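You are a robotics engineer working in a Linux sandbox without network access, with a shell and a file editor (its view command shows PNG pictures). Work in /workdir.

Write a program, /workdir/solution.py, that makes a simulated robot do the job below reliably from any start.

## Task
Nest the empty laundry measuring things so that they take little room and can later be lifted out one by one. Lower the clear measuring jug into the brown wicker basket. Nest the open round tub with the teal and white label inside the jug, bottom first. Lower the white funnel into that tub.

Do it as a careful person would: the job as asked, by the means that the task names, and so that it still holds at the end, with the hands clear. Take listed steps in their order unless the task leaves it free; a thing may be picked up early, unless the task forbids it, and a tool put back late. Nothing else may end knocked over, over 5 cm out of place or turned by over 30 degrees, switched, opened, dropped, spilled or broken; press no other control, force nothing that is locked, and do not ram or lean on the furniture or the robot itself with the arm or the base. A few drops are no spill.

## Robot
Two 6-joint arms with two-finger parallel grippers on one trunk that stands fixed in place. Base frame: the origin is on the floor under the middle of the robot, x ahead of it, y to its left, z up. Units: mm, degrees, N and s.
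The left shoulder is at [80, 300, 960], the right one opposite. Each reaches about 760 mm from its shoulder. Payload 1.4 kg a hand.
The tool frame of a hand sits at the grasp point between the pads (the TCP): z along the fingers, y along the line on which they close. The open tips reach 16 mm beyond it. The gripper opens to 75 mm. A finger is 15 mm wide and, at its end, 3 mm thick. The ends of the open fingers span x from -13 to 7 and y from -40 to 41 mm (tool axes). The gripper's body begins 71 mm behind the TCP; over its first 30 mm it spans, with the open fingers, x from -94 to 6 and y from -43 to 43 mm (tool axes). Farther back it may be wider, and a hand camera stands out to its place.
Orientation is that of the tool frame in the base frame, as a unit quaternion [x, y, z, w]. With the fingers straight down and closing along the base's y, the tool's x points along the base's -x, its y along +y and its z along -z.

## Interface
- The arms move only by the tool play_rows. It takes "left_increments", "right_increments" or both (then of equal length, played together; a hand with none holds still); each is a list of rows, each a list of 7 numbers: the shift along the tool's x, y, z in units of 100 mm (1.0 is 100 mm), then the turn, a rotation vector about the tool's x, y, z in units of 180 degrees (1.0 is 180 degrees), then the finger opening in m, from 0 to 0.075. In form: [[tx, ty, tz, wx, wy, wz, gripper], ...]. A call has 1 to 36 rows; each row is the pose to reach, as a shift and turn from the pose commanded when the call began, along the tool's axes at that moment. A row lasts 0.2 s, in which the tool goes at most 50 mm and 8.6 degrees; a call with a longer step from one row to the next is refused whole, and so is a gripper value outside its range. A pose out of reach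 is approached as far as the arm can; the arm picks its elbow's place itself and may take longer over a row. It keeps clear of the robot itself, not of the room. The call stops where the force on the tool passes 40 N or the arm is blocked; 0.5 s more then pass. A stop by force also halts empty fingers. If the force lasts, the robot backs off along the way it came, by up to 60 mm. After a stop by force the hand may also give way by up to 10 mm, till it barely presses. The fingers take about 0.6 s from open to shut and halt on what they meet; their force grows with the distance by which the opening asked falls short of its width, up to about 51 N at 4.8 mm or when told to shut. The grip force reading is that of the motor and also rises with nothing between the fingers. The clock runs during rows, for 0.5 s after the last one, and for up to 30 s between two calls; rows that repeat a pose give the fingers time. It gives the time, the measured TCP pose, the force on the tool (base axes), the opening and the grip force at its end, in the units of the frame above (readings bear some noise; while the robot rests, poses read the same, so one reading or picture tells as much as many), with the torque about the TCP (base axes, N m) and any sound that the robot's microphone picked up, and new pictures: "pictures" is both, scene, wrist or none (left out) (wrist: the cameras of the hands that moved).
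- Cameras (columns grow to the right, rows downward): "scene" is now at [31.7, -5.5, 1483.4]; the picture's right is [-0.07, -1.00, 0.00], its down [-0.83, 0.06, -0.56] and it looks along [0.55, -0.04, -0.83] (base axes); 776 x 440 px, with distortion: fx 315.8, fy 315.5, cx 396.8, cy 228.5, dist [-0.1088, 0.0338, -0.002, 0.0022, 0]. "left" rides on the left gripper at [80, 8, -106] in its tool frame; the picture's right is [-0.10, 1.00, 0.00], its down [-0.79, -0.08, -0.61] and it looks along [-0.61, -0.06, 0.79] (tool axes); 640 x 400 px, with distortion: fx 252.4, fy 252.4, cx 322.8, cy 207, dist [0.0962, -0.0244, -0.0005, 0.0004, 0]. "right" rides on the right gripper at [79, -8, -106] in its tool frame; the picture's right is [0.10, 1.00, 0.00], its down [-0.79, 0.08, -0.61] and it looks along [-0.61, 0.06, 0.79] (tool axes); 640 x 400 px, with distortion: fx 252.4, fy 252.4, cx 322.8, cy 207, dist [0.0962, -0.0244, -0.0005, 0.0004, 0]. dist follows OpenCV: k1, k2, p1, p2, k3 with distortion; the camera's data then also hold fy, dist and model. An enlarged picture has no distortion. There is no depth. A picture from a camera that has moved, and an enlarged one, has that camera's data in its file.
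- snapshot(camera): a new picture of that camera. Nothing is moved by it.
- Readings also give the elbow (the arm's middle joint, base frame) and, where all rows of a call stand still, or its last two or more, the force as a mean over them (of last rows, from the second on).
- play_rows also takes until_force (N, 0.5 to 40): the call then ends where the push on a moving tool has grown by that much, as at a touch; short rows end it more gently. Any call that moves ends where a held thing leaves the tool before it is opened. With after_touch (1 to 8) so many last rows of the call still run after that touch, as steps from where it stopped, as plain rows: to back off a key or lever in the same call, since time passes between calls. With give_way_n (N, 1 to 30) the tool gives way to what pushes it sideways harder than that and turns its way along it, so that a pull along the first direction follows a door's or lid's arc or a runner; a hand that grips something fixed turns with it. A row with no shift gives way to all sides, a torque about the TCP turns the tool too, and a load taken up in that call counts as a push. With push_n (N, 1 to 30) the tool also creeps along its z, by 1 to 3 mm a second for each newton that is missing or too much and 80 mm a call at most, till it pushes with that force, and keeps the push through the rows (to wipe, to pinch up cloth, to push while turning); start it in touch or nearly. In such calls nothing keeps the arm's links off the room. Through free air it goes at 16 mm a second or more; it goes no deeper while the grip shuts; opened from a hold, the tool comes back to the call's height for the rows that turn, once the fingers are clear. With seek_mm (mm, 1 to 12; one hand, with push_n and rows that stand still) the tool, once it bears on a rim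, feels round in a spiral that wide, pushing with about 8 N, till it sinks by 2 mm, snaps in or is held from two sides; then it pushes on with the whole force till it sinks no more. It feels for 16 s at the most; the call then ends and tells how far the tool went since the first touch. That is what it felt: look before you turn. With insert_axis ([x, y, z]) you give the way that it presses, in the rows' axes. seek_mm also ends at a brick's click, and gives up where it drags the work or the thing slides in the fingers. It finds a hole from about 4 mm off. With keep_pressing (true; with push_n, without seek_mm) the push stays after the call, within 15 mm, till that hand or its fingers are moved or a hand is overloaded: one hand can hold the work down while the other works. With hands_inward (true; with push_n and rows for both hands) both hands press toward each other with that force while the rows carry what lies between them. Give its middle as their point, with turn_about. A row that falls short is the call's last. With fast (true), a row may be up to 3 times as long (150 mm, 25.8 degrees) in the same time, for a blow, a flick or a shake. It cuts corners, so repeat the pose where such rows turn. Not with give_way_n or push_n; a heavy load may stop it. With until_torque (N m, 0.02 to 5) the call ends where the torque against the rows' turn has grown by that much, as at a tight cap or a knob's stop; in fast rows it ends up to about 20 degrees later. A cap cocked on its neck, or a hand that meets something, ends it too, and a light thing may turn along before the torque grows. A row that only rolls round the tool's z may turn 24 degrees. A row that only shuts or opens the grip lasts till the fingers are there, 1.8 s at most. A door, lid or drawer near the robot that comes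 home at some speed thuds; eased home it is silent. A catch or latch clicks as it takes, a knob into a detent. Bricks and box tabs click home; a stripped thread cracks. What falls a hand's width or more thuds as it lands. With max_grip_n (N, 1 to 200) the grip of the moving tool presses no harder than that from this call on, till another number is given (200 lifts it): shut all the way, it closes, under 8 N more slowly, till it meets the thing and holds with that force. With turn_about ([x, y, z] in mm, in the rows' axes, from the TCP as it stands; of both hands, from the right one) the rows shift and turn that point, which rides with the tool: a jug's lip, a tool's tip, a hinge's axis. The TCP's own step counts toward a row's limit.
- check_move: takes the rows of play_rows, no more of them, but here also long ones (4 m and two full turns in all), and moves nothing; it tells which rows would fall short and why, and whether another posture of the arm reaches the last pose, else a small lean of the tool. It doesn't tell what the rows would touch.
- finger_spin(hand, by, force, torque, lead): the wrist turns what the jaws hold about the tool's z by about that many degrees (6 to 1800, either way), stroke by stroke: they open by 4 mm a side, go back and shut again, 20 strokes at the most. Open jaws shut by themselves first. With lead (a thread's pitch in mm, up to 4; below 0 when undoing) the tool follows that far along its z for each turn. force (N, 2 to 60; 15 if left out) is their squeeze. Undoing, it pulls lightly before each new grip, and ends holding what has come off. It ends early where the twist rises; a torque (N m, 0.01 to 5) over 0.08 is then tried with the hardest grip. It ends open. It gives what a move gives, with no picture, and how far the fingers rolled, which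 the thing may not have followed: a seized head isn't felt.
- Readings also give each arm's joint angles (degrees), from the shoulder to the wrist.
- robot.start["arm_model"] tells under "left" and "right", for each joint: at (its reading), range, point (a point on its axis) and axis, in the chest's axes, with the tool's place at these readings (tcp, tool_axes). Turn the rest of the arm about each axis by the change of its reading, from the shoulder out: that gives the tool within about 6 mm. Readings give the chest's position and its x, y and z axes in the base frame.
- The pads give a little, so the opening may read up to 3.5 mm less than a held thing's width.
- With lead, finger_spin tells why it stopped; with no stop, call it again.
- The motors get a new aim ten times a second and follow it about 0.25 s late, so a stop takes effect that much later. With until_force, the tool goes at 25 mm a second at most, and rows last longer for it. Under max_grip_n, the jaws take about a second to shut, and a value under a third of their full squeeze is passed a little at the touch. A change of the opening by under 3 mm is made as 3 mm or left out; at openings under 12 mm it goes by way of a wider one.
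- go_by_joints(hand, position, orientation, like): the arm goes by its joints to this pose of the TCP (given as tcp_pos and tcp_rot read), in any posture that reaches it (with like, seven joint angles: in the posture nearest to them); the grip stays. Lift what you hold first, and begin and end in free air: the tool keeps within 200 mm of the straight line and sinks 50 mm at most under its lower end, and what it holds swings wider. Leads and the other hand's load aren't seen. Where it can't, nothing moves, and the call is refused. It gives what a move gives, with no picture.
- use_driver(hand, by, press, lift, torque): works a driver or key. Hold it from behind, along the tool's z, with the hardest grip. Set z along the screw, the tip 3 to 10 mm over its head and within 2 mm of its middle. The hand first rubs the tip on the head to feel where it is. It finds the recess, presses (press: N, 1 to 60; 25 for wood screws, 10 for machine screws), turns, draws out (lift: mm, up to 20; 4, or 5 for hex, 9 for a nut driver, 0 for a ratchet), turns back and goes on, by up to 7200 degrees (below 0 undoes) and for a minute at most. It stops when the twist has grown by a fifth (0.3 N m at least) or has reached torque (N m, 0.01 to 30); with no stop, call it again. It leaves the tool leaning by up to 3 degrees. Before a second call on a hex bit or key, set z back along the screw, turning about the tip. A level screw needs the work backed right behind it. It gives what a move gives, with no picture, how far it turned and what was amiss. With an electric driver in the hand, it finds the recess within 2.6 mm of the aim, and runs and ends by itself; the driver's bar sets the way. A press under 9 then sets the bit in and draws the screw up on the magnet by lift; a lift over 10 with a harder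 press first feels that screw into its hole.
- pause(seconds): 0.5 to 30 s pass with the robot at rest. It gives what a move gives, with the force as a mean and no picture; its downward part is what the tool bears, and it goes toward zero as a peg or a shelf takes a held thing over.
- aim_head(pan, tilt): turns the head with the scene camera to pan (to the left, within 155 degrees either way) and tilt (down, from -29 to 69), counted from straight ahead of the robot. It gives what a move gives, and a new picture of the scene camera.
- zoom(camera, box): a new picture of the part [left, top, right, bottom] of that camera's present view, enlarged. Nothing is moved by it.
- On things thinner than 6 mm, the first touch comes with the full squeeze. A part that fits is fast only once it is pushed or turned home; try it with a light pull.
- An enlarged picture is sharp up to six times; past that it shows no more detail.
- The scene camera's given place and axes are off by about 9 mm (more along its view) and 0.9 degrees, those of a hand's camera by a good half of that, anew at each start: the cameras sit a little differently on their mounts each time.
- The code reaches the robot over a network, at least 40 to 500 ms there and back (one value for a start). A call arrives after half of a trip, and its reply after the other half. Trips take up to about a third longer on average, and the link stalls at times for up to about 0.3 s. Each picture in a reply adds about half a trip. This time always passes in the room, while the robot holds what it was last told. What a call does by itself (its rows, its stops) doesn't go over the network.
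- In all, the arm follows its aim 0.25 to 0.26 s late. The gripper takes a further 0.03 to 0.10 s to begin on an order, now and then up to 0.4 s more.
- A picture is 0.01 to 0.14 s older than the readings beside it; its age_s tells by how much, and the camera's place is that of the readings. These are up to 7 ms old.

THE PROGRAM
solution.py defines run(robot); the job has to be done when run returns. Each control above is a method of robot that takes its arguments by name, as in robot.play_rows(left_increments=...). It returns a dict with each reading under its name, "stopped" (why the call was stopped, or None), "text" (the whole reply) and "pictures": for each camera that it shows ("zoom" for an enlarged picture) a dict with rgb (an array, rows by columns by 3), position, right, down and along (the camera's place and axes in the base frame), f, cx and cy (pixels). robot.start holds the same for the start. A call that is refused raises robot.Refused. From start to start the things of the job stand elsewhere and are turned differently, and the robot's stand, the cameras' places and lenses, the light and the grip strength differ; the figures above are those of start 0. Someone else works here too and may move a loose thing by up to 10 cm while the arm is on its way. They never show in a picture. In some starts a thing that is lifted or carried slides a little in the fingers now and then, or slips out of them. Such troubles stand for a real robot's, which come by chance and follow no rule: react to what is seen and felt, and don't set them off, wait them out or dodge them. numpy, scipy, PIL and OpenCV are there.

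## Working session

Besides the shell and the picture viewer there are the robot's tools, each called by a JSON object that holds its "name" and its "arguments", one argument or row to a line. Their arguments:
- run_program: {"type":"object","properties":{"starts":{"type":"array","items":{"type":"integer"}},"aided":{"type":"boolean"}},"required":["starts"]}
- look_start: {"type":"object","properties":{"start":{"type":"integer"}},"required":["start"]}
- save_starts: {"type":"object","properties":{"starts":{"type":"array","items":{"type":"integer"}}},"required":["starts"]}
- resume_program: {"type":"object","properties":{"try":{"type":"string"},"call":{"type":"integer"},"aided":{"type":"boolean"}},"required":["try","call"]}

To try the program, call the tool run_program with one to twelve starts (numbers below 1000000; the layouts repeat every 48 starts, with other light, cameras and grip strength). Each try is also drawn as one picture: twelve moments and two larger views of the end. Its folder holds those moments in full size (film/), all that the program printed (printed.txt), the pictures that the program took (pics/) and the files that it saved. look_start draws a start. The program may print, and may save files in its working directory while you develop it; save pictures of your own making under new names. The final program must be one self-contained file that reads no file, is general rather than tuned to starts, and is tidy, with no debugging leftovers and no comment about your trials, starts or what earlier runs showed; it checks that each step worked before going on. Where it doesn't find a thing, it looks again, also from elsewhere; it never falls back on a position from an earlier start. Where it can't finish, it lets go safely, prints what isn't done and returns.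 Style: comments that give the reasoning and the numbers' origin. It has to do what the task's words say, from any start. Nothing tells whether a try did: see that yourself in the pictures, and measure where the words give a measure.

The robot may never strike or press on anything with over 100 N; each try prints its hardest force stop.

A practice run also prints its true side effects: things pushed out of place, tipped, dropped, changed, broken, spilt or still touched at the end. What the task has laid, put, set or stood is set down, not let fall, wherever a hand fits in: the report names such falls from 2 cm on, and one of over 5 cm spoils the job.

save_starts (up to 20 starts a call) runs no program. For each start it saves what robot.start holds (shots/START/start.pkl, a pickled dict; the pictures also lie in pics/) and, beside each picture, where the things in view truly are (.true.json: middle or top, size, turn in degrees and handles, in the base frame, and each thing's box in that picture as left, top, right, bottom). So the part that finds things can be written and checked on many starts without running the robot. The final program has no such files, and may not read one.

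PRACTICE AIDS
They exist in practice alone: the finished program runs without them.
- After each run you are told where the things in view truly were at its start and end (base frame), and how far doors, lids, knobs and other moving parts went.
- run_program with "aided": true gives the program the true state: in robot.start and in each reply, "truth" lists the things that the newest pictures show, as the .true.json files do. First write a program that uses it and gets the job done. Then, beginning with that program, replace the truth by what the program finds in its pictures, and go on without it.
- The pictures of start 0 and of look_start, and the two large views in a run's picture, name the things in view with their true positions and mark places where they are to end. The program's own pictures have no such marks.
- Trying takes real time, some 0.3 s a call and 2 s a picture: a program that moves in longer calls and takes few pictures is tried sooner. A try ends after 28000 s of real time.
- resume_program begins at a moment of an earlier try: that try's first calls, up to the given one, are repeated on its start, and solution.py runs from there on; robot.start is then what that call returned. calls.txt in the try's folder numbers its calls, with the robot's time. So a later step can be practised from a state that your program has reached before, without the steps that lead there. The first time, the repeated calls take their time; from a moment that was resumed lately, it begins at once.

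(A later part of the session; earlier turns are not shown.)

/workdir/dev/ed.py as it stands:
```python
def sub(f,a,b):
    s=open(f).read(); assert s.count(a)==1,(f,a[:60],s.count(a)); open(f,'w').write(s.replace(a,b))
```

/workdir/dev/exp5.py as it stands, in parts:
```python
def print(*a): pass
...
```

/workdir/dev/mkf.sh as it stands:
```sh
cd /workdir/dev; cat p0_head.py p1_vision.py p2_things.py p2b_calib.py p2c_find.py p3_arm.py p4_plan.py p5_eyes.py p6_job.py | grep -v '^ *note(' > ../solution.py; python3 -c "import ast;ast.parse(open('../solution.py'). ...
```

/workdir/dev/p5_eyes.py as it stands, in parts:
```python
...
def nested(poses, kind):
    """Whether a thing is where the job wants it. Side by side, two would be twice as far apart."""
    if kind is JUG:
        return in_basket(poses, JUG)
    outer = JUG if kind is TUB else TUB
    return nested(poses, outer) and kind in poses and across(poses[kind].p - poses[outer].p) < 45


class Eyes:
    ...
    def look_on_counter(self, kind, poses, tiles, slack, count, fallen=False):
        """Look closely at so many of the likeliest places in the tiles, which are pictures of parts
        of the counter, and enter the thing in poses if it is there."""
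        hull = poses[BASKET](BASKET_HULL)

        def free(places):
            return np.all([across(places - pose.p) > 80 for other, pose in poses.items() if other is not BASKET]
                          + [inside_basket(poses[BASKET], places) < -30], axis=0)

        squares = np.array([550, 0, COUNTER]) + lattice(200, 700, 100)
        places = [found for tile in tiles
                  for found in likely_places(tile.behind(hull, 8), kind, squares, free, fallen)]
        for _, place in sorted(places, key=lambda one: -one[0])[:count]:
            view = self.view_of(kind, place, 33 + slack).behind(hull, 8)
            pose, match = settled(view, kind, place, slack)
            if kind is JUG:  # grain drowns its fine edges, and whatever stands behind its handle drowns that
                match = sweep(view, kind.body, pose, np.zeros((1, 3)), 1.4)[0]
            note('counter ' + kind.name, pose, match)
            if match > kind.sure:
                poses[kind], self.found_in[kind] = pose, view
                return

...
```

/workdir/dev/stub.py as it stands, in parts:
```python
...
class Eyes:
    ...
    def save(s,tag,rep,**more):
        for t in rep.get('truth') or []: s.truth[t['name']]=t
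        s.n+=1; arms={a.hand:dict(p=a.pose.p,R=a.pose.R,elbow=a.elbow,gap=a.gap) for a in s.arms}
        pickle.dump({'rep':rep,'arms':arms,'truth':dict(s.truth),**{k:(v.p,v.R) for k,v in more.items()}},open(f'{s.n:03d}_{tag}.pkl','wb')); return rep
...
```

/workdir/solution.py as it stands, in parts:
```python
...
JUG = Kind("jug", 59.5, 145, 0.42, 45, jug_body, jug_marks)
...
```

{"name": "run_program", "arguments": {
  "starts": [432,439,443,450,457,478],
  "aided": true
}}

```text
start 432: the program ran to its end; ended at 55 s after 26 calls; force stops 0; side effects: none; picture: runs/058_start432/film.png
truly, at the start (base frame, mm): measuring jug middle [464.0, -292.0, 822.0], turned 149.0 degrees; wicker basket middle [467.0, 22.0, 815.0], turned 96.0 degrees; empty stain powder tub middle [513.0, 313.0, 813.0], turned -12.0 degrees; funnel middle [579.0, -550.0, 792.0], turned 86.0 degrees; top left built-in cupboard drawer middle [559.0, 313.0, 556.0], slid to 0.0 (shut 0.0, open 353.0)
truly, at the end (base frame, mm): measuring jug middle [464.0, -292.0, 822.0], turned 149.0 degrees; wicker basket middle [467.0, 22.0, 815.0], turned 96.0 degrees; empty stain powder tub middle [513.0, 313.0, 813.0], turned -12.0 degrees; funnel middle [579.0, -550.0, 792.0], turned 86.0 degrees
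truly, parts that move: top left built-in cupboard drawer slides from 0 (shut) to 353 (open) mm: 0 at the start, 0 to 0 on the way, 0 at the end; work light rocker turns from -7 (shut) to 7 (open) degrees: 7 at the start, 7 to 7 on the way, 7 at the end; lower floor light rocker turns from -7 (shut) to 7 (open) degrees: 7 at the start, 7 to 7 on the way, 7 at the end
['basket', 'funnel', 'jug', 'tub']

start 439: the program ran to its end; ended at 40 s after 21 calls; force stops 0; side effects: none; picture: runs/058_start439/film.png
truly, at the start (base frame, mm): measuring jug middle [581.0, -282.0, 822.0], turned -163.0 degrees; wicker basket middle [505.0, 11.0, 815.0], turned 89.0 degrees; empty stain powder tub middle [538.0, 385.0, 813.0], turned 9.0 degrees; funnel middle [551.0, -573.0, 792.0], turned -70.0 degrees; top left built-in cupboard drawer middle [609.0, 313.0, 556.0], slid to 0.0 (shut 0.0, open 353.0)
truly, at the end (base frame, mm): measuring jug middle [581.0, -282.0, 822.0], turned -163.0 degrees; wicker basket middle [505.0, 11.0, 815.0], turned 89.0 degrees; empty stain powder tub middle [538.0, 385.0, 813.0], turned 9.0 degrees; funnel middle [551.0, -573.0, 792.0], turned -70.0 degrees
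truly, parts that move: top left built-in cupboard drawer slides from 0 (shut) to 353 (open) mm: 0 at the start, 0 to 0 on the way, 0 at the end; work light rocker turns from -7 (shut) to 7 (open) degrees: 7 at the start, 7 to 7 on the way, 7 at the end; lower floor light rocker turns from -7 (shut) to 7 (open) degrees: 7 at the start, 7 to 7 on the way, 7 at the end
['basket', 'funnel', 'jug', 'tub']

start 443: the program ran to its end; ended at 48 s after 21 calls; force stops 0; side effects: none; picture: runs/058_start443/film.png
truly, at the start (base frame, mm): measuring jug middle [433.0, -188.0, 822.0], turned 63.0 degrees; wicker basket middle [500.0, 150.0, 815.0], turned -90.0 degrees; empty stain powder tub middle [414.0, 546.0, 813.0], turned 139.0 degrees; funnel middle [550.0, -391.0, 792.0], turned 72.0 degrees; top left built-in cupboard drawer middle [559.0, 463.0, 556.0], slid to 0.0 (shut 0.0, open 353.0)
truly, at the end (base frame, mm): measuring jug middle [433.0, -188.0, 822.0], turned 63.0 degrees; wicker basket middle [500.0, 150.0, 815.0], turned -90.0 degrees; empty stain powder tub middle [414.0, 546.0, 813.0], turned 139.0 degrees; funnel middle [550.0, -391.0, 792.0], turned 72.0 degrees
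truly, parts that move: top left built-in cupboard drawer slides from 0 (shut) to 353 (open) mm: 0 at the start, 0 to 0 on the way, 0 at the end; work light rocker turns from -7 (shut) to 7 (open) degrees: 7 at the start, 7 to 7 on the way, 7 at the end
['basket', 'funnel', 'jug', 'tub']

start 450: the program ran to its end; ended at 41 s after 19 calls; force stops 0; side effects: none; picture: runs/058_start450/film.png
truly, at the start (base frame, mm): measuring jug middle [590.0, -187.0, 822.0], turned -17.0 degrees; wicker basket middle [635.0, 130.0, 815.0], turned -93.0 degrees; empty stain powder tub middle [577.0, 437.0, 813.0], turned 173.0 degrees; funnel middle [569.0, -471.0, 792.0], turned -54.0 degrees
truly, at the end (base frame, mm): measuring jug middle [590.0, -187.0, 822.0], turned -17.0 degrees; wicker basket middle [635.0, 130.0, 815.0], turned -93.0 degrees; empty stain powder tub middle [577.0, 437.0, 813.0], turned 173.0 degrees; funnel middle [569.0, -471.0, 792.0], turned -54.0 degrees
truly, parts that move: work light rocker turns from -7 (shut) to 7 (open) degrees: 7 at the start, 7 to 7 on the way, 7 at the end; lower floor light rocker turns from -7 (shut) to 7 (open) degrees: 7 at the start, 7 to 7 on the way, 7 at the end
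['basket', 'funnel', 'jug', 'tub']

start 457: the program ran to its end; ended at 51 s after 26 calls; force stops 0; side effects: none; picture: runs/058_start457/film.png
truly, at the start (base frame, mm): measuring jug middle [359.0, -227.0, 822.0], turned -88.0 degrees; wicker basket middle [433.0, 123.0, 815.0], turned 96.0 degrees; empty stain powder tub middle [522.0, 404.0, 813.0], turned -1.0 degrees; funnel middle [503.0, -483.0, 792.0], turned 104.0 degrees; top left built-in cupboard drawer middle [509.0, 413.0, 556.0], slid to 0.0 (shut 0.0, open 353.0)
truly, at the end (base frame, mm): measuring jug middle [359.0, -227.0, 822.0], turned -88.0 degrees; wicker basket middle [433.0, 123.0, 815.0], turned 96.0 degrees; empty stain powder tub middle [522.0, 404.0, 813.0], turned -1.0 degrees; funnel middle [503.0, -483.0, 792.0], turned 104.0 degrees
truly, parts that move: top left built-in cupboard drawer slides from 0 (shut) to 353 (open) mm: 0 at the start, 0 to 0 on the way, 0 at the end; work light rocker turns from -7 (shut) to 7 (open) degrees: 7 at the start, 7 to 7 on the way, 7 at the end
['basket', 'funnel', 'jug', 'tub']

start 478: the program ran to its end; ended at 48 s after 26 calls; force stops 0; side effects: none; picture: runs/058_start478/film.png
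truly, at the start (base frame, mm): measuring jug middle [467.0, -264.0, 822.0], turned 74.0 degrees; wicker basket middle [418.0, 118.0, 815.0], turned 86.0 degrees; empty stain powder tub middle [375.0, 449.0, 813.0], turned 59.0 degrees; funnel middle [510.0, -466.0, 792.0], turned 135.0 degrees; top left built-in cupboard drawer middle [509.0, 363.0, 556.0], slid to 0.0 (shut 0.0, open 353.0)
truly, at the end (base frame, mm): measuring jug middle [467.0, -264.0, 822.0], turned 74.0 degrees; wicker basket middle [418.0, 118.0, 815.0], turned 86.0 degrees; empty stain powder tub middle [375.0, 449.0, 813.0], turned 59.0 degrees; funnel middle [510.0, -466.0, 792.0], turned 135.0 degrees
truly, parts that move: top left built-in cupboard drawer slides from 0 (shut) to 353 (open) mm: 0 at the start, 0 to 0 on the way, 0 at the end; work light rocker turns from -7 (shut) to 7 (open) degrees: 7 at the start, 7 to 7 on the way, 7 at the end
['basket', 'jug', 'tub']
```

```bash
cd /workdir/dev; cat > /tmp/e.py <<'E'
import sys; sys.path.insert(0,'/workdir/dev')
from ed import sub
sub('p5_eyes.py','''            if kind is JUG:  # grain drowns its fine edges, and whatever stands behind its handle drowns that
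''','''            if kind is JUG:
                # It is so faint that it is judged with more blur against the grain, and by its
                # body alone, since the funnel may show through its handle.
''')
E
python3 /tmp/e.py; sh mkf.sh; awk 'length>120{print FILENAME": "FNR}' ../solution.py; grep -n "note(\|open(\|pickle\|truth" ../solution.py; cp ../solution.py final_059.py; diff final_052.py final_059.py; python3 -c "
import random; random.seed(59)
L=[l for l in range(48) if l not in (15,21,37)]; random.shuffle(L)
S=[48*random.randrange(1000,20000)+l for l in L]
for i in (0,11,23,35): print(S[i:i+(11 if i==0 else 12)])"
```

```text
353c353
< JUG = Kind("jug", 59.5, 145, 0.35, 45, jug_body, jug_marks)
---
> JUG = Kind("jug", 59.5, 145, 0.42, 45, jug_body, jug_marks)
579c579,580
<     (then, seen), (still, shown) = (alignment(picture, kind.outline, pose, 1.2) for picture in (before, now))
---
>     outline = kind.outline(pose.inverse()(now.eye))  # the same strokes in both, even if the head has turned
>     (then, seen), (still, shown) = (alignment(picture, lambda _: outline, pose, 1.2) for picture in (before, now))
1053,1054c1054,1056
<         """A picture of this arm's half of the counter, from its hand."""
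<         arm.move(Pose(arm.root + [220, 0, 40], aimed(0, 10)))
---
>         """A picture of this arm's half of the counter, from its hand. The hand is held so high,
>         and leans so far, that the counter shows past the fingertips."""
>         arm.move(Pose(arm.root + [200, 0, 140], aimed(0, 25)))
1108c1110
<         if match > 0.85 * JUG.sure and (TUB not in poses or across(jug.p - tub.p) > 100):
---
>         if match > 0.7 * JUG.sure and (TUB not in poses or across(jug.p - tub.p) > 100):
1128a1131,1134
>             if kind is JUG:
>                 # It is so faint that it is judged with more blur against the grain, and by its
>                 # body alone, since the funnel may show through its handle.
>                 match = sweep(view, kind.body, pose, np.zeros((1, 3)), 1.4)[0]
1196c1202,1204
<         except Setback:
---
>         except Impasse:
>             raise
>         except Exception as why:  # whatever else has gone wrong, the hand is not left holding the thing
1199c1207
<             raise
---
>             raise Setback(why) from why
[684450, 68480, 195223, 759591, 492448, 891690, 846316, 403858, 585119, 861892, 676429]
[529596, 251613, 137355, 655752, 755718, 854957, 619970, 447465, 606222, 278776, 894070, 277115]
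[806148, 916419, 382865, 430318, 790487, 403811, 877171, 735433, 416602, 874745, 576758, 882170]
[122577, 631296, 89371, 541364, 613208, 670705, 234511, 70124, 957029, 762926]
```

{"name": "run_program", "arguments": {
  "starts": [278050,684450,68480,195223,759591,492448,891690,846316,403858,585119,861892,676429]
}}

```text
start 278050: the program ran to its end; ended at 266 s after 177 calls; force stops 0; side effects: none; picture: runs/059_start278050/film.png
truly, at the start (base frame, mm): measuring jug middle [429.0, -312.0, 822.0], turned -107.0 degrees; wicker basket middle [419.0, 33.0, 815.0], turned 88.0 degrees; empty stain powder tub middle [406.0, 421.0, 813.0], turned -173.0 degrees; funnel middle [477.0, -476.0, 792.0], turned 157.0 degrees; top left built-in cupboard drawer middle [509.0, 313.0, 556.0], slid to 0.0 (shut 0.0, open 353.0)
truly, at the end (base frame, mm): measuring jug middle [400.0, 23.0, 830.0], turned -98.0 degrees; wicker basket middle [419.0, 33.0, 815.0], turned 88.0 degrees; empty stain powder tub middle [402.0, 39.0, 825.0], turned 131.0 degrees; funnel middle [400.0, 26.0, 821.0], turned -111.0 degrees
truly, parts that move: top left built-in cupboard drawer slides from 0 (shut) to 353 (open) mm: 0 at the start, 0 to 0 on the way, 0 at the end; work light rocker turns from -7 (shut) to 7 (open) degrees: 7 at the start, 7 to 7 on the way, 7 at the end
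Looking again: the jug is no longer where it was seen.
Looking again: the jug has slipped out of the fingers.

start 684450: the program ran to its end; ended at 264 s after 178 calls; force stops 0; side effects: none; picture: runs/059_start684450/film.png
truly, at the start (base frame, mm): measuring jug middle [590.0, -187.0, 822.0], turned -17.0 degrees; wicker basket middle [635.0, 130.0, 815.0], turned -93.0 degrees; empty stain powder tub middle [577.0, 437.0, 813.0], turned 173.0 degrees; funnel middle [569.0, -471.0, 792.0], turned -54.0 degrees
truly, at the end (base frame, mm): measuring jug middle [639.0, 33.0, 830.0], turned 0.0 degrees; wicker basket middle [635.0, 130.0, 815.0], turned -93.0 degrees; empty stain powder tub middle [624.0, 34.0, 825.0], turned 157.0 degrees; funnel middle [621.0, 22.0, 820.0], turned -91.0 degrees
truly, parts that move: work light rocker turns from -7 (shut) to 7 (open) degrees: 7 at the start, 7 to 7 on the way, 7 at the end; lower floor light rocker turns from -7 (shut) to 7 (open) degrees: 7 at the start, 7 to 7 on the way, 7 at the end; top left built-in cupboard drawer slides from 0 (shut) to 353 (open) mm: 0 at the start, 0 to 0 on the way, 0 at the end; top right built-in cupboard drawer slides from 0 (shut) to 353 (open) mm: 0 at the start, 0 to 0 on the way, 0 at the end

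start 68480: the program ran to its end; ended at 303 s after 189 calls; force stops 0; side effects: none; picture: runs/059_start68480/film.png
truly, at the start (base frame, mm): measuring jug middle [432.0, -172.0, 822.0], turned -8.0 degrees; wicker basket middle [500.0, 150.0, 815.0], turned -90.0 degrees; empty stain powder tub middle [543.0, 438.0, 813.0], turned -11.0 degrees; funnel middle [480.0, -326.0, 792.0], turned 31.0 degrees; top left built-in cupboard drawer middle [559.0, 463.0, 556.0], slid to 0.0 (shut 0.0, open 353.0)
truly, at the end (base frame, mm): measuring jug middle [505.0, 83.0, 830.0], turned 26.0 degrees; wicker basket middle [500.0, 150.0, 815.0], turned -90.0 degrees; empty stain powder tub middle [493.0, 77.0, 825.0], turned -68.0 degrees; funnel middle [503.0, 83.0, 821.0], turned 25.0 degrees
truly, parts that move: top left built-in cupboard drawer slides from 0 (shut) to 353 (open) mm: 0 at the start, 0 to 0 on the way, 0 at the end; work light rocker turns from -7 (shut) to 7 (open) degrees: 7 at the start, 7 to 7 on the way, 7 at the end
Looking again: the jug is no longer where it was seen.

start 195223: the program ran to its end; ended at 310 s after 186 calls; force stops 0; side effects: none; picture: runs/059_start195223/film.png
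truly, at the start (base frame, mm): measuring jug middle [581.0, -282.0, 822.0], turned -163.0 degrees; wicker basket middle [505.0, 11.0, 815.0], turned 89.0 degrees; empty stain powder tub middle [538.0, 385.0, 813.0], turned 9.0 degrees; funnel middle [551.0, -573.0, 792.0], turned -70.0 degrees; top left built-in cupboard drawer middle [609.0, 313.0, 556.0], slid to 0.0 (shut 0.0, open 353.0)
truly, at the end (base frame, mm): measuring jug middle [486.0, 4.0, 830.0], turned -130.0 degrees; wicker basket middle [505.0, 11.0, 815.0], turned 89.0 degrees; empty stain powder tub middle [497.0, 15.0, 825.0], turned -38.0 degrees; funnel middle [510.0, 16.0, 821.0], turned -5.0 degrees
truly, parts that move: top left built-in cupboard drawer slides from 0 (shut) to 353 (open) mm: 0 at the start, 0 to 0 on the way, 0 at the end; work light rocker turns from -7 (shut) to 7 (open) degrees: 7 at the start, 7 to 7 on the way, 7 at the end; lower floor light rocker turns from -7 (shut) to 7 (open) degrees: 7 at the start, 7 to 7 on the way, 7 at the end; top right built-in cupboard drawer slides from 0 (shut) to 353 (open) mm: 0 at the start, 0 to 0 on the way, 0 at the end

start 759591: the program ran to its end; ended at 250 s after 189 calls; force stops 0; side effects: none; picture: runs/059_start759591/film.png
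truly, at the start (base frame, mm): measuring jug middle [536.0, -311.0, 822.0], turned -14.0 degrees; wicker basket middle [531.0, -23.0, 815.0], turned -98.0 degrees; empty stain powder tub middle [456.0, 324.0, 813.0], turned 85.0 degrees; funnel middle [474.0, -577.0, 792.0], turned 88.0 degrees; top left built-in cupboard drawer middle [609.0, 313.0, 556.0], slid to 0.0 (shut 0.0, open 353.0)
truly, at the end (base frame, mm): measuring jug middle [540.0, 0.0, 830.0], turned 33.0 degrees; wicker basket middle [531.0, -23.0, 815.0], turned -98.0 degrees; empty stain powder tub middle [527.0, -8.0, 825.0], turned 65.0 degrees; funnel middle [522.0, -18.0, 820.0], turned -115.0 degrees
truly, parts that move: top left built-in cupboard drawer slides from 0 (shut) to 353 (open) mm: 0 at the start, 0 to 0 on the way, 0 at the end; work light rocker turns from -7 (shut) to 7 (open) degrees: 7 at the start, 7 to 7 on the way, 7 at the end; lower floor light rocker turns from -7 (shut) to 7 (open) degrees: 7 at the start, 7 to 7 on the way, 7 at the end; top right built-in cupboard drawer slides from 0 (shut) to 353 (open) mm: 0 at the start, 0 to 0 on the way, 0 at the end
Looking again: the jug is no longer where it was seen.

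start 492448: the program ran to its end; ended at 227 s after 176 calls; force stops 0; side effects: none; picture: runs/059_start492448/film.png
truly, at the start (base frame, mm): measuring jug middle [441.0, -245.0, 822.0], turned -165.0 degrees; wicker basket middle [472.0, 106.0, 815.0], turned -99.0 degrees; empty stain powder tub middle [441.0, 425.0, 813.0], turned -20.0 degrees; funnel middle [421.0, -521.0, 792.0], turned -42.0 degrees; top left built-in cupboard drawer middle [559.0, 363.0, 556.0], slid to 0.0 (shut 0.0, open 353.0)
truly, at the end (base frame, mm): measuring jug middle [448.0, 68.0, 830.0], turned -136.0 degrees; wicker basket middle [472.0, 106.0, 815.0], turned -99.0 degrees; empty stain powder tub middle [460.0, 78.0, 825.0], turned -70.0 degrees; funnel middle [472.0, 83.0, 821.0], turned 24.0 degrees
truly, parts that move: top left built-in cupboard drawer slides from 0 (shut) to 353 (open) mm: 0 at the start, 0 to 0 on the way, 0 at the end; work light rocker turns from -7 (shut) to 7 (open) degrees: 7 at the start, 7 to 7 on the way, 7 at the end; top right built-in cupboard drawer slides from 0 (shut) to 353 (open) mm: 0 at the start, 0 to 0 on the way, 0 at the end

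start 891690: the program ran to its end; ended at 319 s after 192 calls; force stops 0; side effects: none; picture: runs/059_start891690/film.png
truly, at the start (base frame, mm): measuring jug middle [492.0, -183.0, 822.0], turned 178.0 degrees; wicker basket middle [431.0, 99.0, 815.0], turned -93.0 degrees; empty stain powder tub middle [516.0, 371.0, 813.0], turned -172.0 degrees; funnel middle [440.0, -426.0, 792.0], turned 152.0 degrees; top left built-in cupboard drawer middle [509.0, 413.0, 556.0], slid to 0.0 (shut 0.0, open 353.0)
truly, at the end (base frame, mm): measuring jug middle [421.0, 50.0, 830.0], turned -137.0 degrees; wicker basket middle [431.0, 99.0, 815.0], turned -93.0 degrees; empty stain powder tub middle [432.0, 61.0, 825.0], turned 147.0 degrees; funnel middle [427.0, 49.0, 821.0], turned -113.0 degrees
truly, parts that move: top left built-in cupboard drawer slides from 0 (shut) to 353 (open) mm: 0 at the start, 0 to 0 on the way, 0 at the end; work light rocker turns from -7 (shut) to 7 (open) degrees: 7 at the start, 7 to 7 on the way, 7 at the end; top right built-in cupboard drawer slides from 0 (shut) to 353 (open) mm: 0 at the start, 0 to 0 on the way, 0 at the end
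Looking again: the funnel is no longer where it was seen.

start 846316: the program ran to its end; ended at 235 s after 179 calls; force stops 0; side effects: none; picture: runs/059_start846316/film.png
truly, at the start (base frame, mm): measuring jug middle [532.0, -380.0, 822.0], turned -141.0 degrees; wicker basket middle [550.0, 0.0, 815.0], turned -90.0 degrees; empty stain powder tub middle [606.0, 273.0, 813.0], turned -127.0 degrees; funnel middle [574.0, -553.0, 792.0], turned 46.0 degrees; top left built-in cupboard drawer middle [609.0, 313.0, 556.0], slid to 0.0 (shut 0.0, open 353.0)
truly, at the end (base frame, mm): measuring jug middle [527.0, -11.0, 830.0], turned -111.0 degrees; wicker basket middle [550.0, 0.0, 815.0], turned -90.0 degrees; empty stain powder tub middle [532.0, 4.0, 825.0], turned -139.0 degrees; funnel middle [534.0, 16.0, 821.0], turned 89.0 degrees
truly, parts that move: top left built-in cupboard drawer slides from 0 (shut) to 353 (open) mm: 0 at the start, 0 to 0 on the way, 0 at the end; work light rocker turns from -7 (shut) to 7 (open) degrees: 7 at the start, 7 to 7 on the way, 7 at the end; lower floor light rocker turns from -7 (shut) to 7 (open) degrees: 7 at the start, 7 to 7 on the way, 7 at the end; top right built-in cupboard drawer slides from 0 (shut) to 353 (open) mm: 0 at the start, 0 to 0 on the way, 0 at the end

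start 403858: the program ran to its end; ended at 263 s after 176 calls; force stops 0; side effects: none; picture: runs/059_start403858/film.png
truly, at the start (base frame, mm): measuring jug middle [429.0, -312.0, 822.0], turned -107.0 degrees; wicker basket middle [419.0, 33.0, 815.0], turned 88.0 degrees; empty stain powder tub middle [406.0, 421.0, 813.0], turned -173.0 degrees; funnel middle [477.0, -476.0, 792.0], turned 157.0 degrees; top left built-in cupboard drawer middle [509.0, 313.0, 556.0], slid to 0.0 (shut 0.0, open 353.0)
truly, at the end (base frame, mm): measuring jug middle [404.0, 17.0, 830.0], turned -106.0 degrees; wicker basket middle [419.0, 33.0, 815.0], turned 88.0 degrees; empty stain powder tub middle [408.0, 32.0, 825.0], turned 130.0 degrees; funnel middle [403.0, 20.0, 821.0], turned -102.0 degrees
truly, parts that move: top left built-in cupboard drawer slides from 0 (shut) to 353 (open) mm: 0 at the start, 0 to 0 on the way, 0 at the end; work light rocker turns from -7 (shut) to 7 (open) degrees: 7 at the start, 7 to 7 on the way, 7 at the end

start 585119: the program ran to its end; ended at 330 s after 240 calls; force stops 0; side effects: none; picture: runs/059_start585119/film.png
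truly, at the start (base frame, mm): measuring jug middle [496.0, -280.0, 822.0], turned -73.0 degrees; wicker basket middle [475.0, 59.0, 815.0], turned -84.0 degrees; empty stain powder tub middle [504.0, 477.0, 813.0], turned 86.0 degrees; funnel middle [541.0, -463.0, 792.0], turned -91.0 degrees; top left built-in cupboard drawer middle [559.0, 413.0, 556.0], slid to 0.0 (shut 0.0, open 353.0)
truly, at the end (base frame, mm): measuring jug middle [475.0, 11.0, 830.0], turned -31.0 degrees; wicker basket middle [475.0, 59.0, 815.0], turned -84.0 degrees; empty stain powder tub middle [463.0, 17.0, 825.0], turned -29.0 degrees; funnel middle [476.0, 21.0, 821.0], turned 2.0 degrees
truly, parts that move: top left built-in cupboard drawer slides from 0 (shut) to 353 (open) mm: 0 at the start, 0 to 0 on the way, 0 at the end; work light rocker turns from -7 (shut) to 7 (open) degrees: 7 at the start, 7 to 7 on the way, 7 at the end; lower floor light rocker turns from -7 (shut) to 7 (open) degrees: 7 at the start, 7 to 7 on the way, 7 at the end; top right built-in cupboard drawer slides from 0 (shut) to 353 (open) mm: 0 at the start, 0 to 0 on the way, 0 at the end
Looking again: the tub is no longer where it was seen.
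Looking again: the tub has slipped out of the fingers.
Looking again: the tub has slipped out of the fingers.

start 861892: the program ran to its end; ended at 236 s after 189 calls; force stops 0; side effects: none; picture: runs/059_start861892/film.png
truly, at the start (base frame, mm): measuring jug middle [512.0, -281.0, 822.0], turned -5.0 degrees; wicker basket middle [550.0, 0.0, 815.0], turned -90.0 degrees; empty stain powder tub middle [616.0, 273.0, 813.0], turned -106.0 degrees; funnel middle [455.0, -475.0, 792.0], turned -90.0 degrees; top left built-in cupboard drawer middle [609.0, 313.0, 556.0], slid to 0.0 (shut 0.0, open 353.0)
truly, at the end (base frame, mm): measuring jug middle [542.0, 10.0, 830.0], turned 41.0 degrees; wicker basket middle [550.0, 0.0, 815.0], turned -90.0 degrees; empty stain powder tub middle [531.0, 0.0, 825.0], turned -129.0 degrees; funnel middle [544.0, 2.0, 821.0], turned -6.0 degrees
truly, parts that move: top left built-in cupboard drawer slides from 0 (shut) to 353 (open) mm: 0 at the start, 0 to 0 on the way, 0 at the end; work light rocker turns from -7 (shut) to 7 (open) degrees: 7 at the start, 7 to 7 on the way, 7 at the end; lower floor light rocker turns from -7 (shut) to 7 (open) degrees: 7 at the start, 7 to 7 on the way, 7 at the end; right built-in cupboard door turns from 0 (shut) to 108 (open) degrees: 0 at the start, 0 to 0 on the way, 0 at the end

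start 676429: the program ran to its end; ended at 266 s after 198 calls; force stops 0; side effects: none; picture: runs/059_start676429/film.png
truly, at the start (base frame, mm): measuring jug middle [590.0, -210.0, 822.0], turned -82.0 degrees; wicker basket middle [550.0, 100.0, 815.0], turned -90.0 degrees; empty stain powder tub middle [616.0, 514.0, 813.0], turned -162.0 degrees; funnel middle [450.0, -460.0, 792.0], turned 55.0 degrees; top left built-in cupboard drawer middle [609.0, 413.0, 556.0], slid to 0.0 (shut 0.0, open 353.0)
truly, at the end (base frame, mm): measuring jug middle [543.0, 33.0, 830.0], turned 10.0 degrees; wicker basket middle [550.0, 100.0, 815.0], turned -90.0 degrees; empty stain powder tub middle [529.0, 31.0, 825.0], turned 121.0 degrees; funnel middle [541.0, 38.0, 821.0], turned 41.0 degrees
truly, parts that move: top left built-in cupboard drawer slides from 0 (shut) to 353 (open) mm: 0 at the start, 0 to 0 on the way, 0 at the end; work light rocker turns from -7 (shut) to 7 (open) degrees: 7 at the start, 7 to 7 on the way, 7 at the end; lower floor light rocker turns from -7 (shut) to 7 (open) degrees: 7 at the start, 7 to 7 on the way, 7 at the end; top right built-in cupboard drawer slides from 0 (shut) to 353 (open) mm: 0 at the start, 0 to 0 on the way, 0 at the end
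Looking again: the jug is no longer where it was seen.
```

{"name": "run_program", "arguments": {
  "starts": [529596,251613,137355,655752,755718,854957,619970,447465,606222,278776,894070,277115]
}}

```text
start 529596: the program ran to its end; ended at 256 s after 182 calls; force stops 0; side effects: none; picture: runs/060_start529596/film.png
truly, at the start (base frame, mm): measuring jug middle [524.0, -386.0, 822.0], turned -18.0 degrees; wicker basket middle [500.0, -12.0, 815.0], turned -89.0 degrees; empty stain powder tub middle [569.0, 470.0, 813.0], turned 162.0 degrees; funnel middle [482.0, -538.0, 792.0], turned 14.0 degrees; top left built-in cupboard drawer middle [559.0, 363.0, 556.0], slid to 0.0 (shut 0.0, open 353.0)
truly, at the end (base frame, mm): measuring jug middle [500.0, 4.0, 830.0], turned 24.0 degrees; wicker basket middle [500.0, -12.0, 815.0], turned -89.0 degrees; empty stain powder tub middle [488.0, -1.0, 825.0], turned 92.0 degrees; funnel middle [498.0, 6.0, 820.0], turned 45.0 degrees
truly, parts that move: top left built-in cupboard drawer slides from 0 (shut) to 353 (open) mm: 0 at the start, 0 to 0 on the way, 0 at the end; work light rocker turns from -7 (shut) to 7 (open) degrees: 7 at the start, 7 to 7 on the way, 7 at the end; top right built-in cupboard drawer slides from 0 (shut) to 353 (open) mm: 0 at the start, 0 to 0 on the way, 0 at the end

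start 251613: the program ran to its end; ended at 304 s after 234 calls; force stops 0; side effects: none; picture: runs/060_start251613/film.png
truly, at the start (base frame, mm): measuring jug middle [505.0, -208.0, 822.0], turned 49.0 degrees; wicker basket middle [550.0, 100.0, 815.0], turned -90.0 degrees; empty stain powder tub middle [495.0, 379.0, 813.0], turned -26.0 degrees; funnel middle [557.0, -419.0, 792.0], turned 39.0 degrees; top left built-in cupboard drawer middle [609.0, 413.0, 556.0], slid to 0.0 (shut 0.0, open 353.0)
truly, at the end (base frame, mm): measuring jug middle [549.0, 60.0, 830.0], turned 63.0 degrees; wicker basket middle [550.0, 100.0, 815.0], turned -90.0 degrees; empty stain powder tub middle [542.0, 46.0, 825.0], turned -31.0 degrees; funnel middle [554.0, 45.0, 821.0], turned 16.0 degrees
truly, parts that move: top left built-in cupboard drawer slides from 0 (shut) to 353 (open) mm: 0 at the start, 0 to 0 on the way, 0 at the end; work light rocker turns from -7 (shut) to 7 (open) degrees: 7 at the start, 7 to 7 on the way, 7 at the end; top right built-in cupboard drawer slides from 0 (shut) to 353 (open) mm: 0 at the start, 0 to 0 on the way, 0 at the end
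Looking again: the tub can't be brought to its place as it is held.

start 137355: the program ran to its end; ended at 255 s after 181 calls; force stops 0; side effects: none; picture: runs/060_start137355/film.png
truly, at the start (base frame, mm): measuring jug middle [509.0, -131.0, 822.0], turned 16.0 degrees; wicker basket middle [478.0, 181.0, 815.0], turned -83.0 degrees; empty stain powder tub middle [429.0, 486.0, 813.0], turned -156.0 degrees; funnel middle [495.0, -443.0, 792.0], turned -5.0 degrees; top left built-in cupboard drawer middle [559.0, 463.0, 556.0], slid to 0.0 (shut 0.0, open 353.0)
truly, at the end (base frame, mm): measuring jug middle [489.0, 115.0, 830.0], turned 53.0 degrees; wicker basket middle [478.0, 181.0, 815.0], turned -83.0 degrees; empty stain powder tub middle [481.0, 103.0, 825.0], turned 153.0 degrees; funnel middle [494.0, 106.0, 821.0], turned 9.0 degrees
truly, parts that move: top left built-in cupboard drawer slides from 0 (shut) to 353 (open) mm: 0 at the start, 0 to 0 on the way, 0 at the end; work light rocker turns from -7 (shut) to 7 (open) degrees: 7 at the start, 7 to 7 on the way, 7 at the end; top right built-in cupboard drawer slides from 0 (shut) to 353 (open) mm: 0 at the start, 0 to 0 on the way, 0 at the end

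start 655752: the program ran to its end; ended at 254 s after 189 calls; force stops 0; side effects: none; picture: runs/060_start655752/film.png
truly, at the start (base frame, mm): measuring jug middle [467.0, -259.0, 822.0], turned -39.0 degrees; wicker basket middle [460.0, 91.0, 815.0], turned -89.0 degrees; empty stain powder tub middle [443.0, 435.0, 813.0], turned -146.0 degrees; funnel middle [463.0, -489.0, 792.0], turned -84.0 degrees; top left built-in cupboard drawer middle [559.0, 413.0, 556.0], slid to 0.0 (shut 0.0, open 353.0)
truly, at the end (base frame, mm): measuring jug middle [469.0, 58.0, 830.0], turned 18.0 degrees; wicker basket middle [460.0, 91.0, 815.0], turned -89.0 degrees; empty stain powder tub middle [456.0, 55.0, 825.0], turned 154.0 degrees; funnel middle [469.0, 58.0, 821.0], turned 11.0 degrees
truly, parts that move: top left built-in cupboard drawer slides from 0 (shut) to 353 (open) mm: 0 at the start, 0 to 0 on the way, 0 at the end; work light rocker turns from -7 (shut) to 7 (open) degrees: 7 at the start, 7 to 7 on the way, 7 at the end; top right built-in cupboard drawer slides from 0 (shut) to 353 (open) mm: 0 at the start, 0 to 0 on the way, 0 at the end
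Looking again: the jug is no longer where it was seen.

start 755718: the program ran to its end; ended at 339 s after 233 calls; force stops 0; side effects: none; picture: runs/060_start755718/film.png
truly, at the start (base frame, mm): measuring jug middle [437.0, -197.0, 822.0], turned -74.0 degrees; wicker basket middle [450.0, 100.0, 815.0], turned -90.0 degrees; empty stain powder tub middle [474.0, 394.0, 813.0], turned -109.0 degrees; funnel middle [491.0, -407.0, 792.0], turned -105.0 degrees; top left built-in cupboard drawer middle [509.0, 413.0, 556.0], slid to 0.0 (shut 0.0, open 353.0)
truly, at the end (base frame, mm): measuring jug middle [446.0, 64.0, 830.0], turned 16.0 degrees; wicker basket middle [450.0, 100.0, 815.0], turned -90.0 degrees; empty stain powder tub middle [432.0, 59.0, 825.0], turned 169.0 degrees; funnel middle [445.0, 60.0, 821.0], turned -2.0 degrees
truly, parts that move: top left built-in cupboard drawer slides from 0 (shut) to 353 (open) mm: 0 at the start, 0 to 0 on the way, 0 at the end; work light rocker turns from -7 (shut) to 7 (open) degrees: 7 at the start, 7 to 7 on the way, 7 at the end
Looking again: the jug is no longer where it was seen.
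Looking again: the tub has slipped out of the fingers.
Looking again: the tub has slipped out of the fingers.

start 854957: the program ran to its end; ended at 290 s after 199 calls; force stops 0; side effects: none; picture: runs/060_start854957/film.png
truly, at the start (base frame, mm): measuring jug middle [496.0, -238.0, 822.0], turned 175.0 degrees; wicker basket middle [486.0, 77.0, 815.0], turned -96.0 degrees; empty stain powder tub middle [425.0, 430.0, 813.0], turned -42.0 degrees; funnel middle [540.0, -458.0, 792.0], turned -164.0 degrees; top left built-in cupboard drawer middle [559.0, 413.0, 556.0], slid to 0.0 (shut 0.0, open 353.0)
truly, at the end (base frame, mm): measuring jug middle [463.0, 38.0, 830.0], turned -142.0 degrees; wicker basket middle [486.0, 77.0, 815.0], turned -96.0 degrees; empty stain powder tub middle [475.0, 49.0, 825.0], turned -54.0 degrees; funnel middle [469.0, 37.0, 821.0], turned -114.0 degrees
truly, parts that move: top left built-in cupboard drawer slides from 0 (shut) to 353 (open) mm: 0 at the start, 0 to 0 on the way, 0 at the end; work light rocker turns from -7 (shut) to 7 (open) degrees: 7 at the start, 7 to 7 on the way, 7 at the end; lower floor light rocker turns from -7 (shut) to 7 (open) degrees: 7 at the start, 7 to 7 on the way, 7 at the end; top right built-in cupboard drawer slides from 0 (shut) to 353 (open) mm: 0 at the start, 0 to 0 on the way, 0 at the end
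Looking again: the tub is no longer where it was seen.

start 619970: the program ran to its end; ended at 262 s after 195 calls; force stops 0; side effects: none; picture: runs/060_start619970/film.png
truly, at the start (base frame, mm): measuring jug middle [463.0, -282.0, 822.0], turned 162.0 degrees; wicker basket middle [432.0, 13.0, 815.0], turned -83.0 degrees; empty stain powder tub middle [441.0, 421.0, 813.0], turned 178.0 degrees; funnel middle [473.0, -542.0, 792.0], turned 6.0 degrees; top left built-in cupboard drawer middle [509.0, 363.0, 556.0], slid to 0.0 (shut 0.0, open 353.0)
truly, at the end (base frame, mm): measuring jug middle [452.0, 7.0, 830.0], turned -136.0 degrees; wicker basket middle [432.0, 13.0, 815.0], turned -83.0 degrees; empty stain powder tub middle [464.0, 17.0, 825.0], turned 134.0 degrees; funnel middle [472.0, 26.0, 820.0], turned 47.0 degrees
truly, parts that move: top left built-in cupboard drawer slides from 0 (shut) to 353 (open) mm: 0 at the start, 0 to 0 on the way, 0 at the end; work light rocker turns from -7 (shut) to 7 (open) degrees: 7 at the start, 7 to 7 on the way, 7 at the end; top right built-in cupboard drawer slides from 0 (shut) to 353 (open) mm: 0 at the start, 0 to 0 on the way, 0 at the end
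Looking again: the jug is no longer where it was seen.

start 447465: the program ran to its end; ended at 290 s after 192 calls; force stops 0; side effects: none; picture: runs/060_start447465/film.png
truly, at the start (base frame, mm): measuring jug middle [519.0, -274.0, 822.0], turned -172.0 degrees; wicker basket middle [550.0, 0.0, 815.0], turned -90.0 degrees; empty stain powder tub middle [548.0, 260.0, 813.0], turned 77.0 degrees; funnel middle [589.0, -483.0, 792.0], turned 68.0 degrees; top left built-in cupboard drawer middle [609.0, 313.0, 556.0], slid to 0.0 (shut 0.0, open 353.0)
truly, at the end (base frame, mm): measuring jug middle [531.0, -14.0, 830.0], turned -113.0 degrees; wicker basket middle [550.0, 0.0, 815.0], turned -90.0 degrees; empty stain powder tub middle [535.0, 0.0, 825.0], turned 56.0 degrees; funnel middle [538.0, 12.0, 820.0], turned 98.0 degrees
truly, parts that move: top left built-in cupboard drawer slides from 0 (shut) to 353 (open) mm: 0 at the start, 0 to 0 on the way, 0 at the end; work light rocker turns from -7 (shut) to 7 (open) degrees: 7 at the start, 7 to 7 on the way, 7 at the end; lower floor light rocker turns from -7 (shut) to 7 (open) degrees: 7 at the start, 7 to 7 on the way, 7 at the end
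Looking again: the tub is no longer where it was seen.

start 606222: the program ran to its end; ended at 288 s after 178 calls; force stops 0; side effects: none; picture: runs/060_start606222/film.png
truly, at the start (base frame, mm): measuring jug middle [480.0, -264.0, 822.0], turned 96.0 degrees; wicker basket middle [489.0, 85.0, 815.0], turned -92.0 degrees; empty stain powder tub middle [561.0, 448.0, 813.0], turned -28.0 degrees; funnel middle [466.0, -501.0, 792.0], turned -53.0 degrees; top left built-in cupboard drawer middle [559.0, 363.0, 556.0], slid to 0.0 (shut 0.0, open 353.0)
truly, at the end (base frame, mm): measuring jug middle [501.0, 47.0, 830.0], turned -179.0 degrees; wicker basket middle [489.0, 85.0, 815.0], turned -92.0 degrees; empty stain powder tub middle [517.0, 46.0, 825.0], turned -89.0 degrees; funnel middle [531.0, 47.0, 821.0], turned -12.0 degrees
truly, parts that move: top left built-in cupboard drawer slides from 0 (shut) to 353 (open) mm: 0 at the start, 0 to 0 on the way, 0 at the end; work light rocker turns from -7 (shut) to 7 (open) degrees: 7 at the start, 7 to 7 on the way, 7 at the end; top right built-in cupboard drawer slides from 0 (shut) to 353 (open) mm: 0 at the start, 0 to 0 on the way, 0 at the end

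start 278776: the program ran to its end; ended at 280 s after 177 calls; force stops 0; side effects: none; picture: runs/060_start278776/film.png
truly, at the start (base frame, mm): measuring jug middle [500.0, -245.0, 822.0], turned -90.0 degrees; wicker basket middle [478.0, 47.0, 815.0], turned -93.0 degrees; empty stain powder tub middle [553.0, 431.0, 813.0], turned 49.0 degrees; funnel middle [554.0, -436.0, 792.0], turned -44.0 degrees; top left built-in cupboard drawer middle [559.0, 413.0, 556.0], slid to 0.0 (shut 0.0, open 353.0)
truly, at the end (base frame, mm): measuring jug middle [455.0, 18.0, 830.0], turned -118.0 degrees; wicker basket middle [478.0, 47.0, 815.0], turned -93.0 degrees; empty stain powder tub middle [463.0, 31.0, 825.0], turned -23.0 degrees; funnel middle [475.0, 34.0, 821.0], turned 5.0 degrees
truly, parts that move: top left built-in cupboard drawer slides from 0 (shut) to 353 (open) mm: 0 at the start, 0 to 0 on the way, 0 at the end; work light rocker turns from -7 (shut) to 7 (open) degrees: 7 at the start, 7 to 7 on the way, 7 at the end; top right built-in cupboard drawer slides from 0 (shut) to 353 (open) mm: 0 at the start, 0 to 0 on the way, 0 at the end

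start 894070: the program ran to its end; ended at 277 s after 189 calls; force stops 0; side effects: none; picture: runs/060_start894070/film.png
truly, at the start (base frame, mm): measuring jug middle [418.0, -218.0, 822.0], turned -82.0 degrees; wicker basket middle [500.0, 100.0, 815.0], turned -90.0 degrees; empty stain powder tub middle [464.0, 497.0, 813.0], turned -115.0 degrees; funnel middle [451.0, -412.0, 792.0], turned -71.0 degrees; top left built-in cupboard drawer middle [559.0, 413.0, 556.0], slid to 0.0 (shut 0.0, open 353.0)
truly, at the end (base frame, mm): measuring jug middle [505.0, 54.0, 830.0], turned 7.0 degrees; wicker basket middle [500.0, 100.0, 815.0], turned -90.0 degrees; empty stain powder tub middle [493.0, 53.0, 825.0], turned -173.0 degrees; funnel middle [504.0, 56.0, 820.0], turned 7.0 degrees
truly, parts that move: top left built-in cupboard drawer slides from 0 (shut) to 353 (open) mm: 0 at the start, 0 to 0 on the way, 0 at the end; work light rocker turns from -7 (shut) to 7 (open) degrees: 7 at the start, 7 to 7 on the way, 7 at the end; lower floor light rocker turns from -7 (shut) to 7 (open) degrees: 7 at the start, 7 to 7 on the way, 7 at the end
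Looking again: the jug is no longer where it was seen.

start 277115: the program ran to its end; ended at 279 s after 178 calls; force stops 0; side effects: none; picture: runs/060_start277115/film.png
truly, at the start (base frame, mm): measuring jug middle [433.0, -188.0, 822.0], turned 63.0 degrees; wicker basket middle [500.0, 150.0, 815.0], turned -90.0 degrees; empty stain powder tub middle [414.0, 546.0, 813.0], turned 139.0 degrees; funnel middle [550.0, -391.0, 792.0], turned 72.0 degrees; top left built-in cupboard drawer middle [559.0, 463.0, 556.0], slid to 0.0 (shut 0.0, open 353.0)
truly, at the end (base frame, mm): measuring jug middle [493.0, 95.0, 830.0], turned 73.0 degrees; wicker basket middle [500.0, 150.0, 815.0], turned -90.0 degrees; empty stain powder tub middle [490.0, 81.0, 825.0], turned 79.0 degrees; funnel middle [502.0, 87.0, 821.0], turned 51.0 degrees
truly, parts that move: top left built-in cupboard drawer slides from 0 (shut) to 353 (open) mm: 0 at the start, 0 to 0 on the way, 0 at the end; work light rocker turns from -7 (shut) to 7 (open) degrees: 7 at the start, 7 to 7 on the way, 7 at the end; top right built-in cupboard drawer slides from 0 (shut) to 353 (open) mm: 0 at the start, 0 to 0 on the way, 0 at the end
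```

View /workdir/runs/059_start278050/film.png

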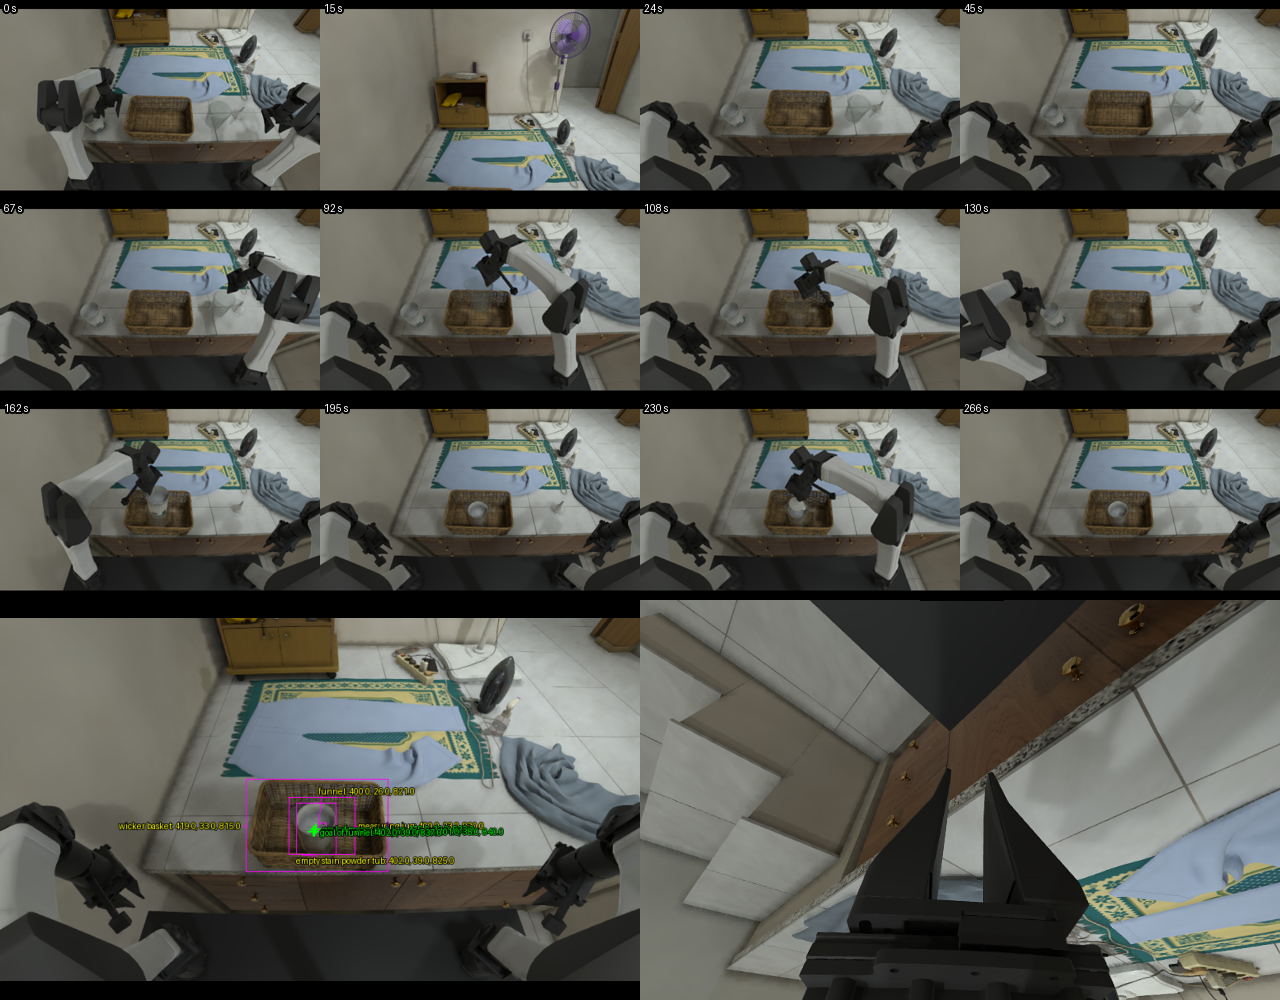

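```bash
cd /workdir/runs; for r in 059_start278050 059_start585119 060_start755718; do echo == $r; awk '{printf "%s", ($4=="play_rows"?".":$4=="zoom"?"z":" A"$1"@"int($2)" ")}' $r/calls.txt; echo; done; cd ../dev; python3 -c "
import glob,os
from PIL import Image,ImageDraw
W=Image.new('RGB',(4*380,4*200))
k=0
for r in ('059_start585119','060_start755718'):
  fs=sorted(glob.glob('../runs/'+r+'/pics/*_scene.png'))[5:]
  for j,f in enumerate(fs[:8]):
    im=Image.open(f).convert('RGB').crop((60,130,640,435)).resize((380,200),Image.LANCZOS); ImageDraw.Draw(im).text((3,3),r[-6:]+' '+os.path.basename(f)[:3],fill=(255,255,0)); W.paste(im,(380*(j%4),200*(2*k+j//4)))
  k+=1
W.save('/tmp/v.png')"
```

```text
== 059_start278050
.... A5@10  A6@12  A7@14  A8@16  A9@17 zzzzzz...z.. A22@45 zzzzzz...z...............z................... A68@114 zzzzz...z..............zz..............................z.. A127@194 zzzz..z...........zz............................ A176@264 z
== 059_start585119
.... A5@10  A6@12  A7@13  A8@15  A9@16 zzzzzz...z..............z................................. A68@94 zzzzz...z... A81@115 zzzzz....z............. A105@150 zzzzz....z............. A129@184 zzzzz...z..............zz.............................z.. A187@261 zzzz...z............zz............................. A239@329 z
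== 060_start755718
.... A5@10  A6@12  A7@14  A8@15  A9@17 zzzzzz...z.. A22@45 zzzzzz...z..............z................................ A80@127 zzzzz....z............... A106@164 zzzzz...z............. A129@198 zzzzz...z..............zz............................z.. A186@273 zzzz...z...........zz........................ A232@337 z
```

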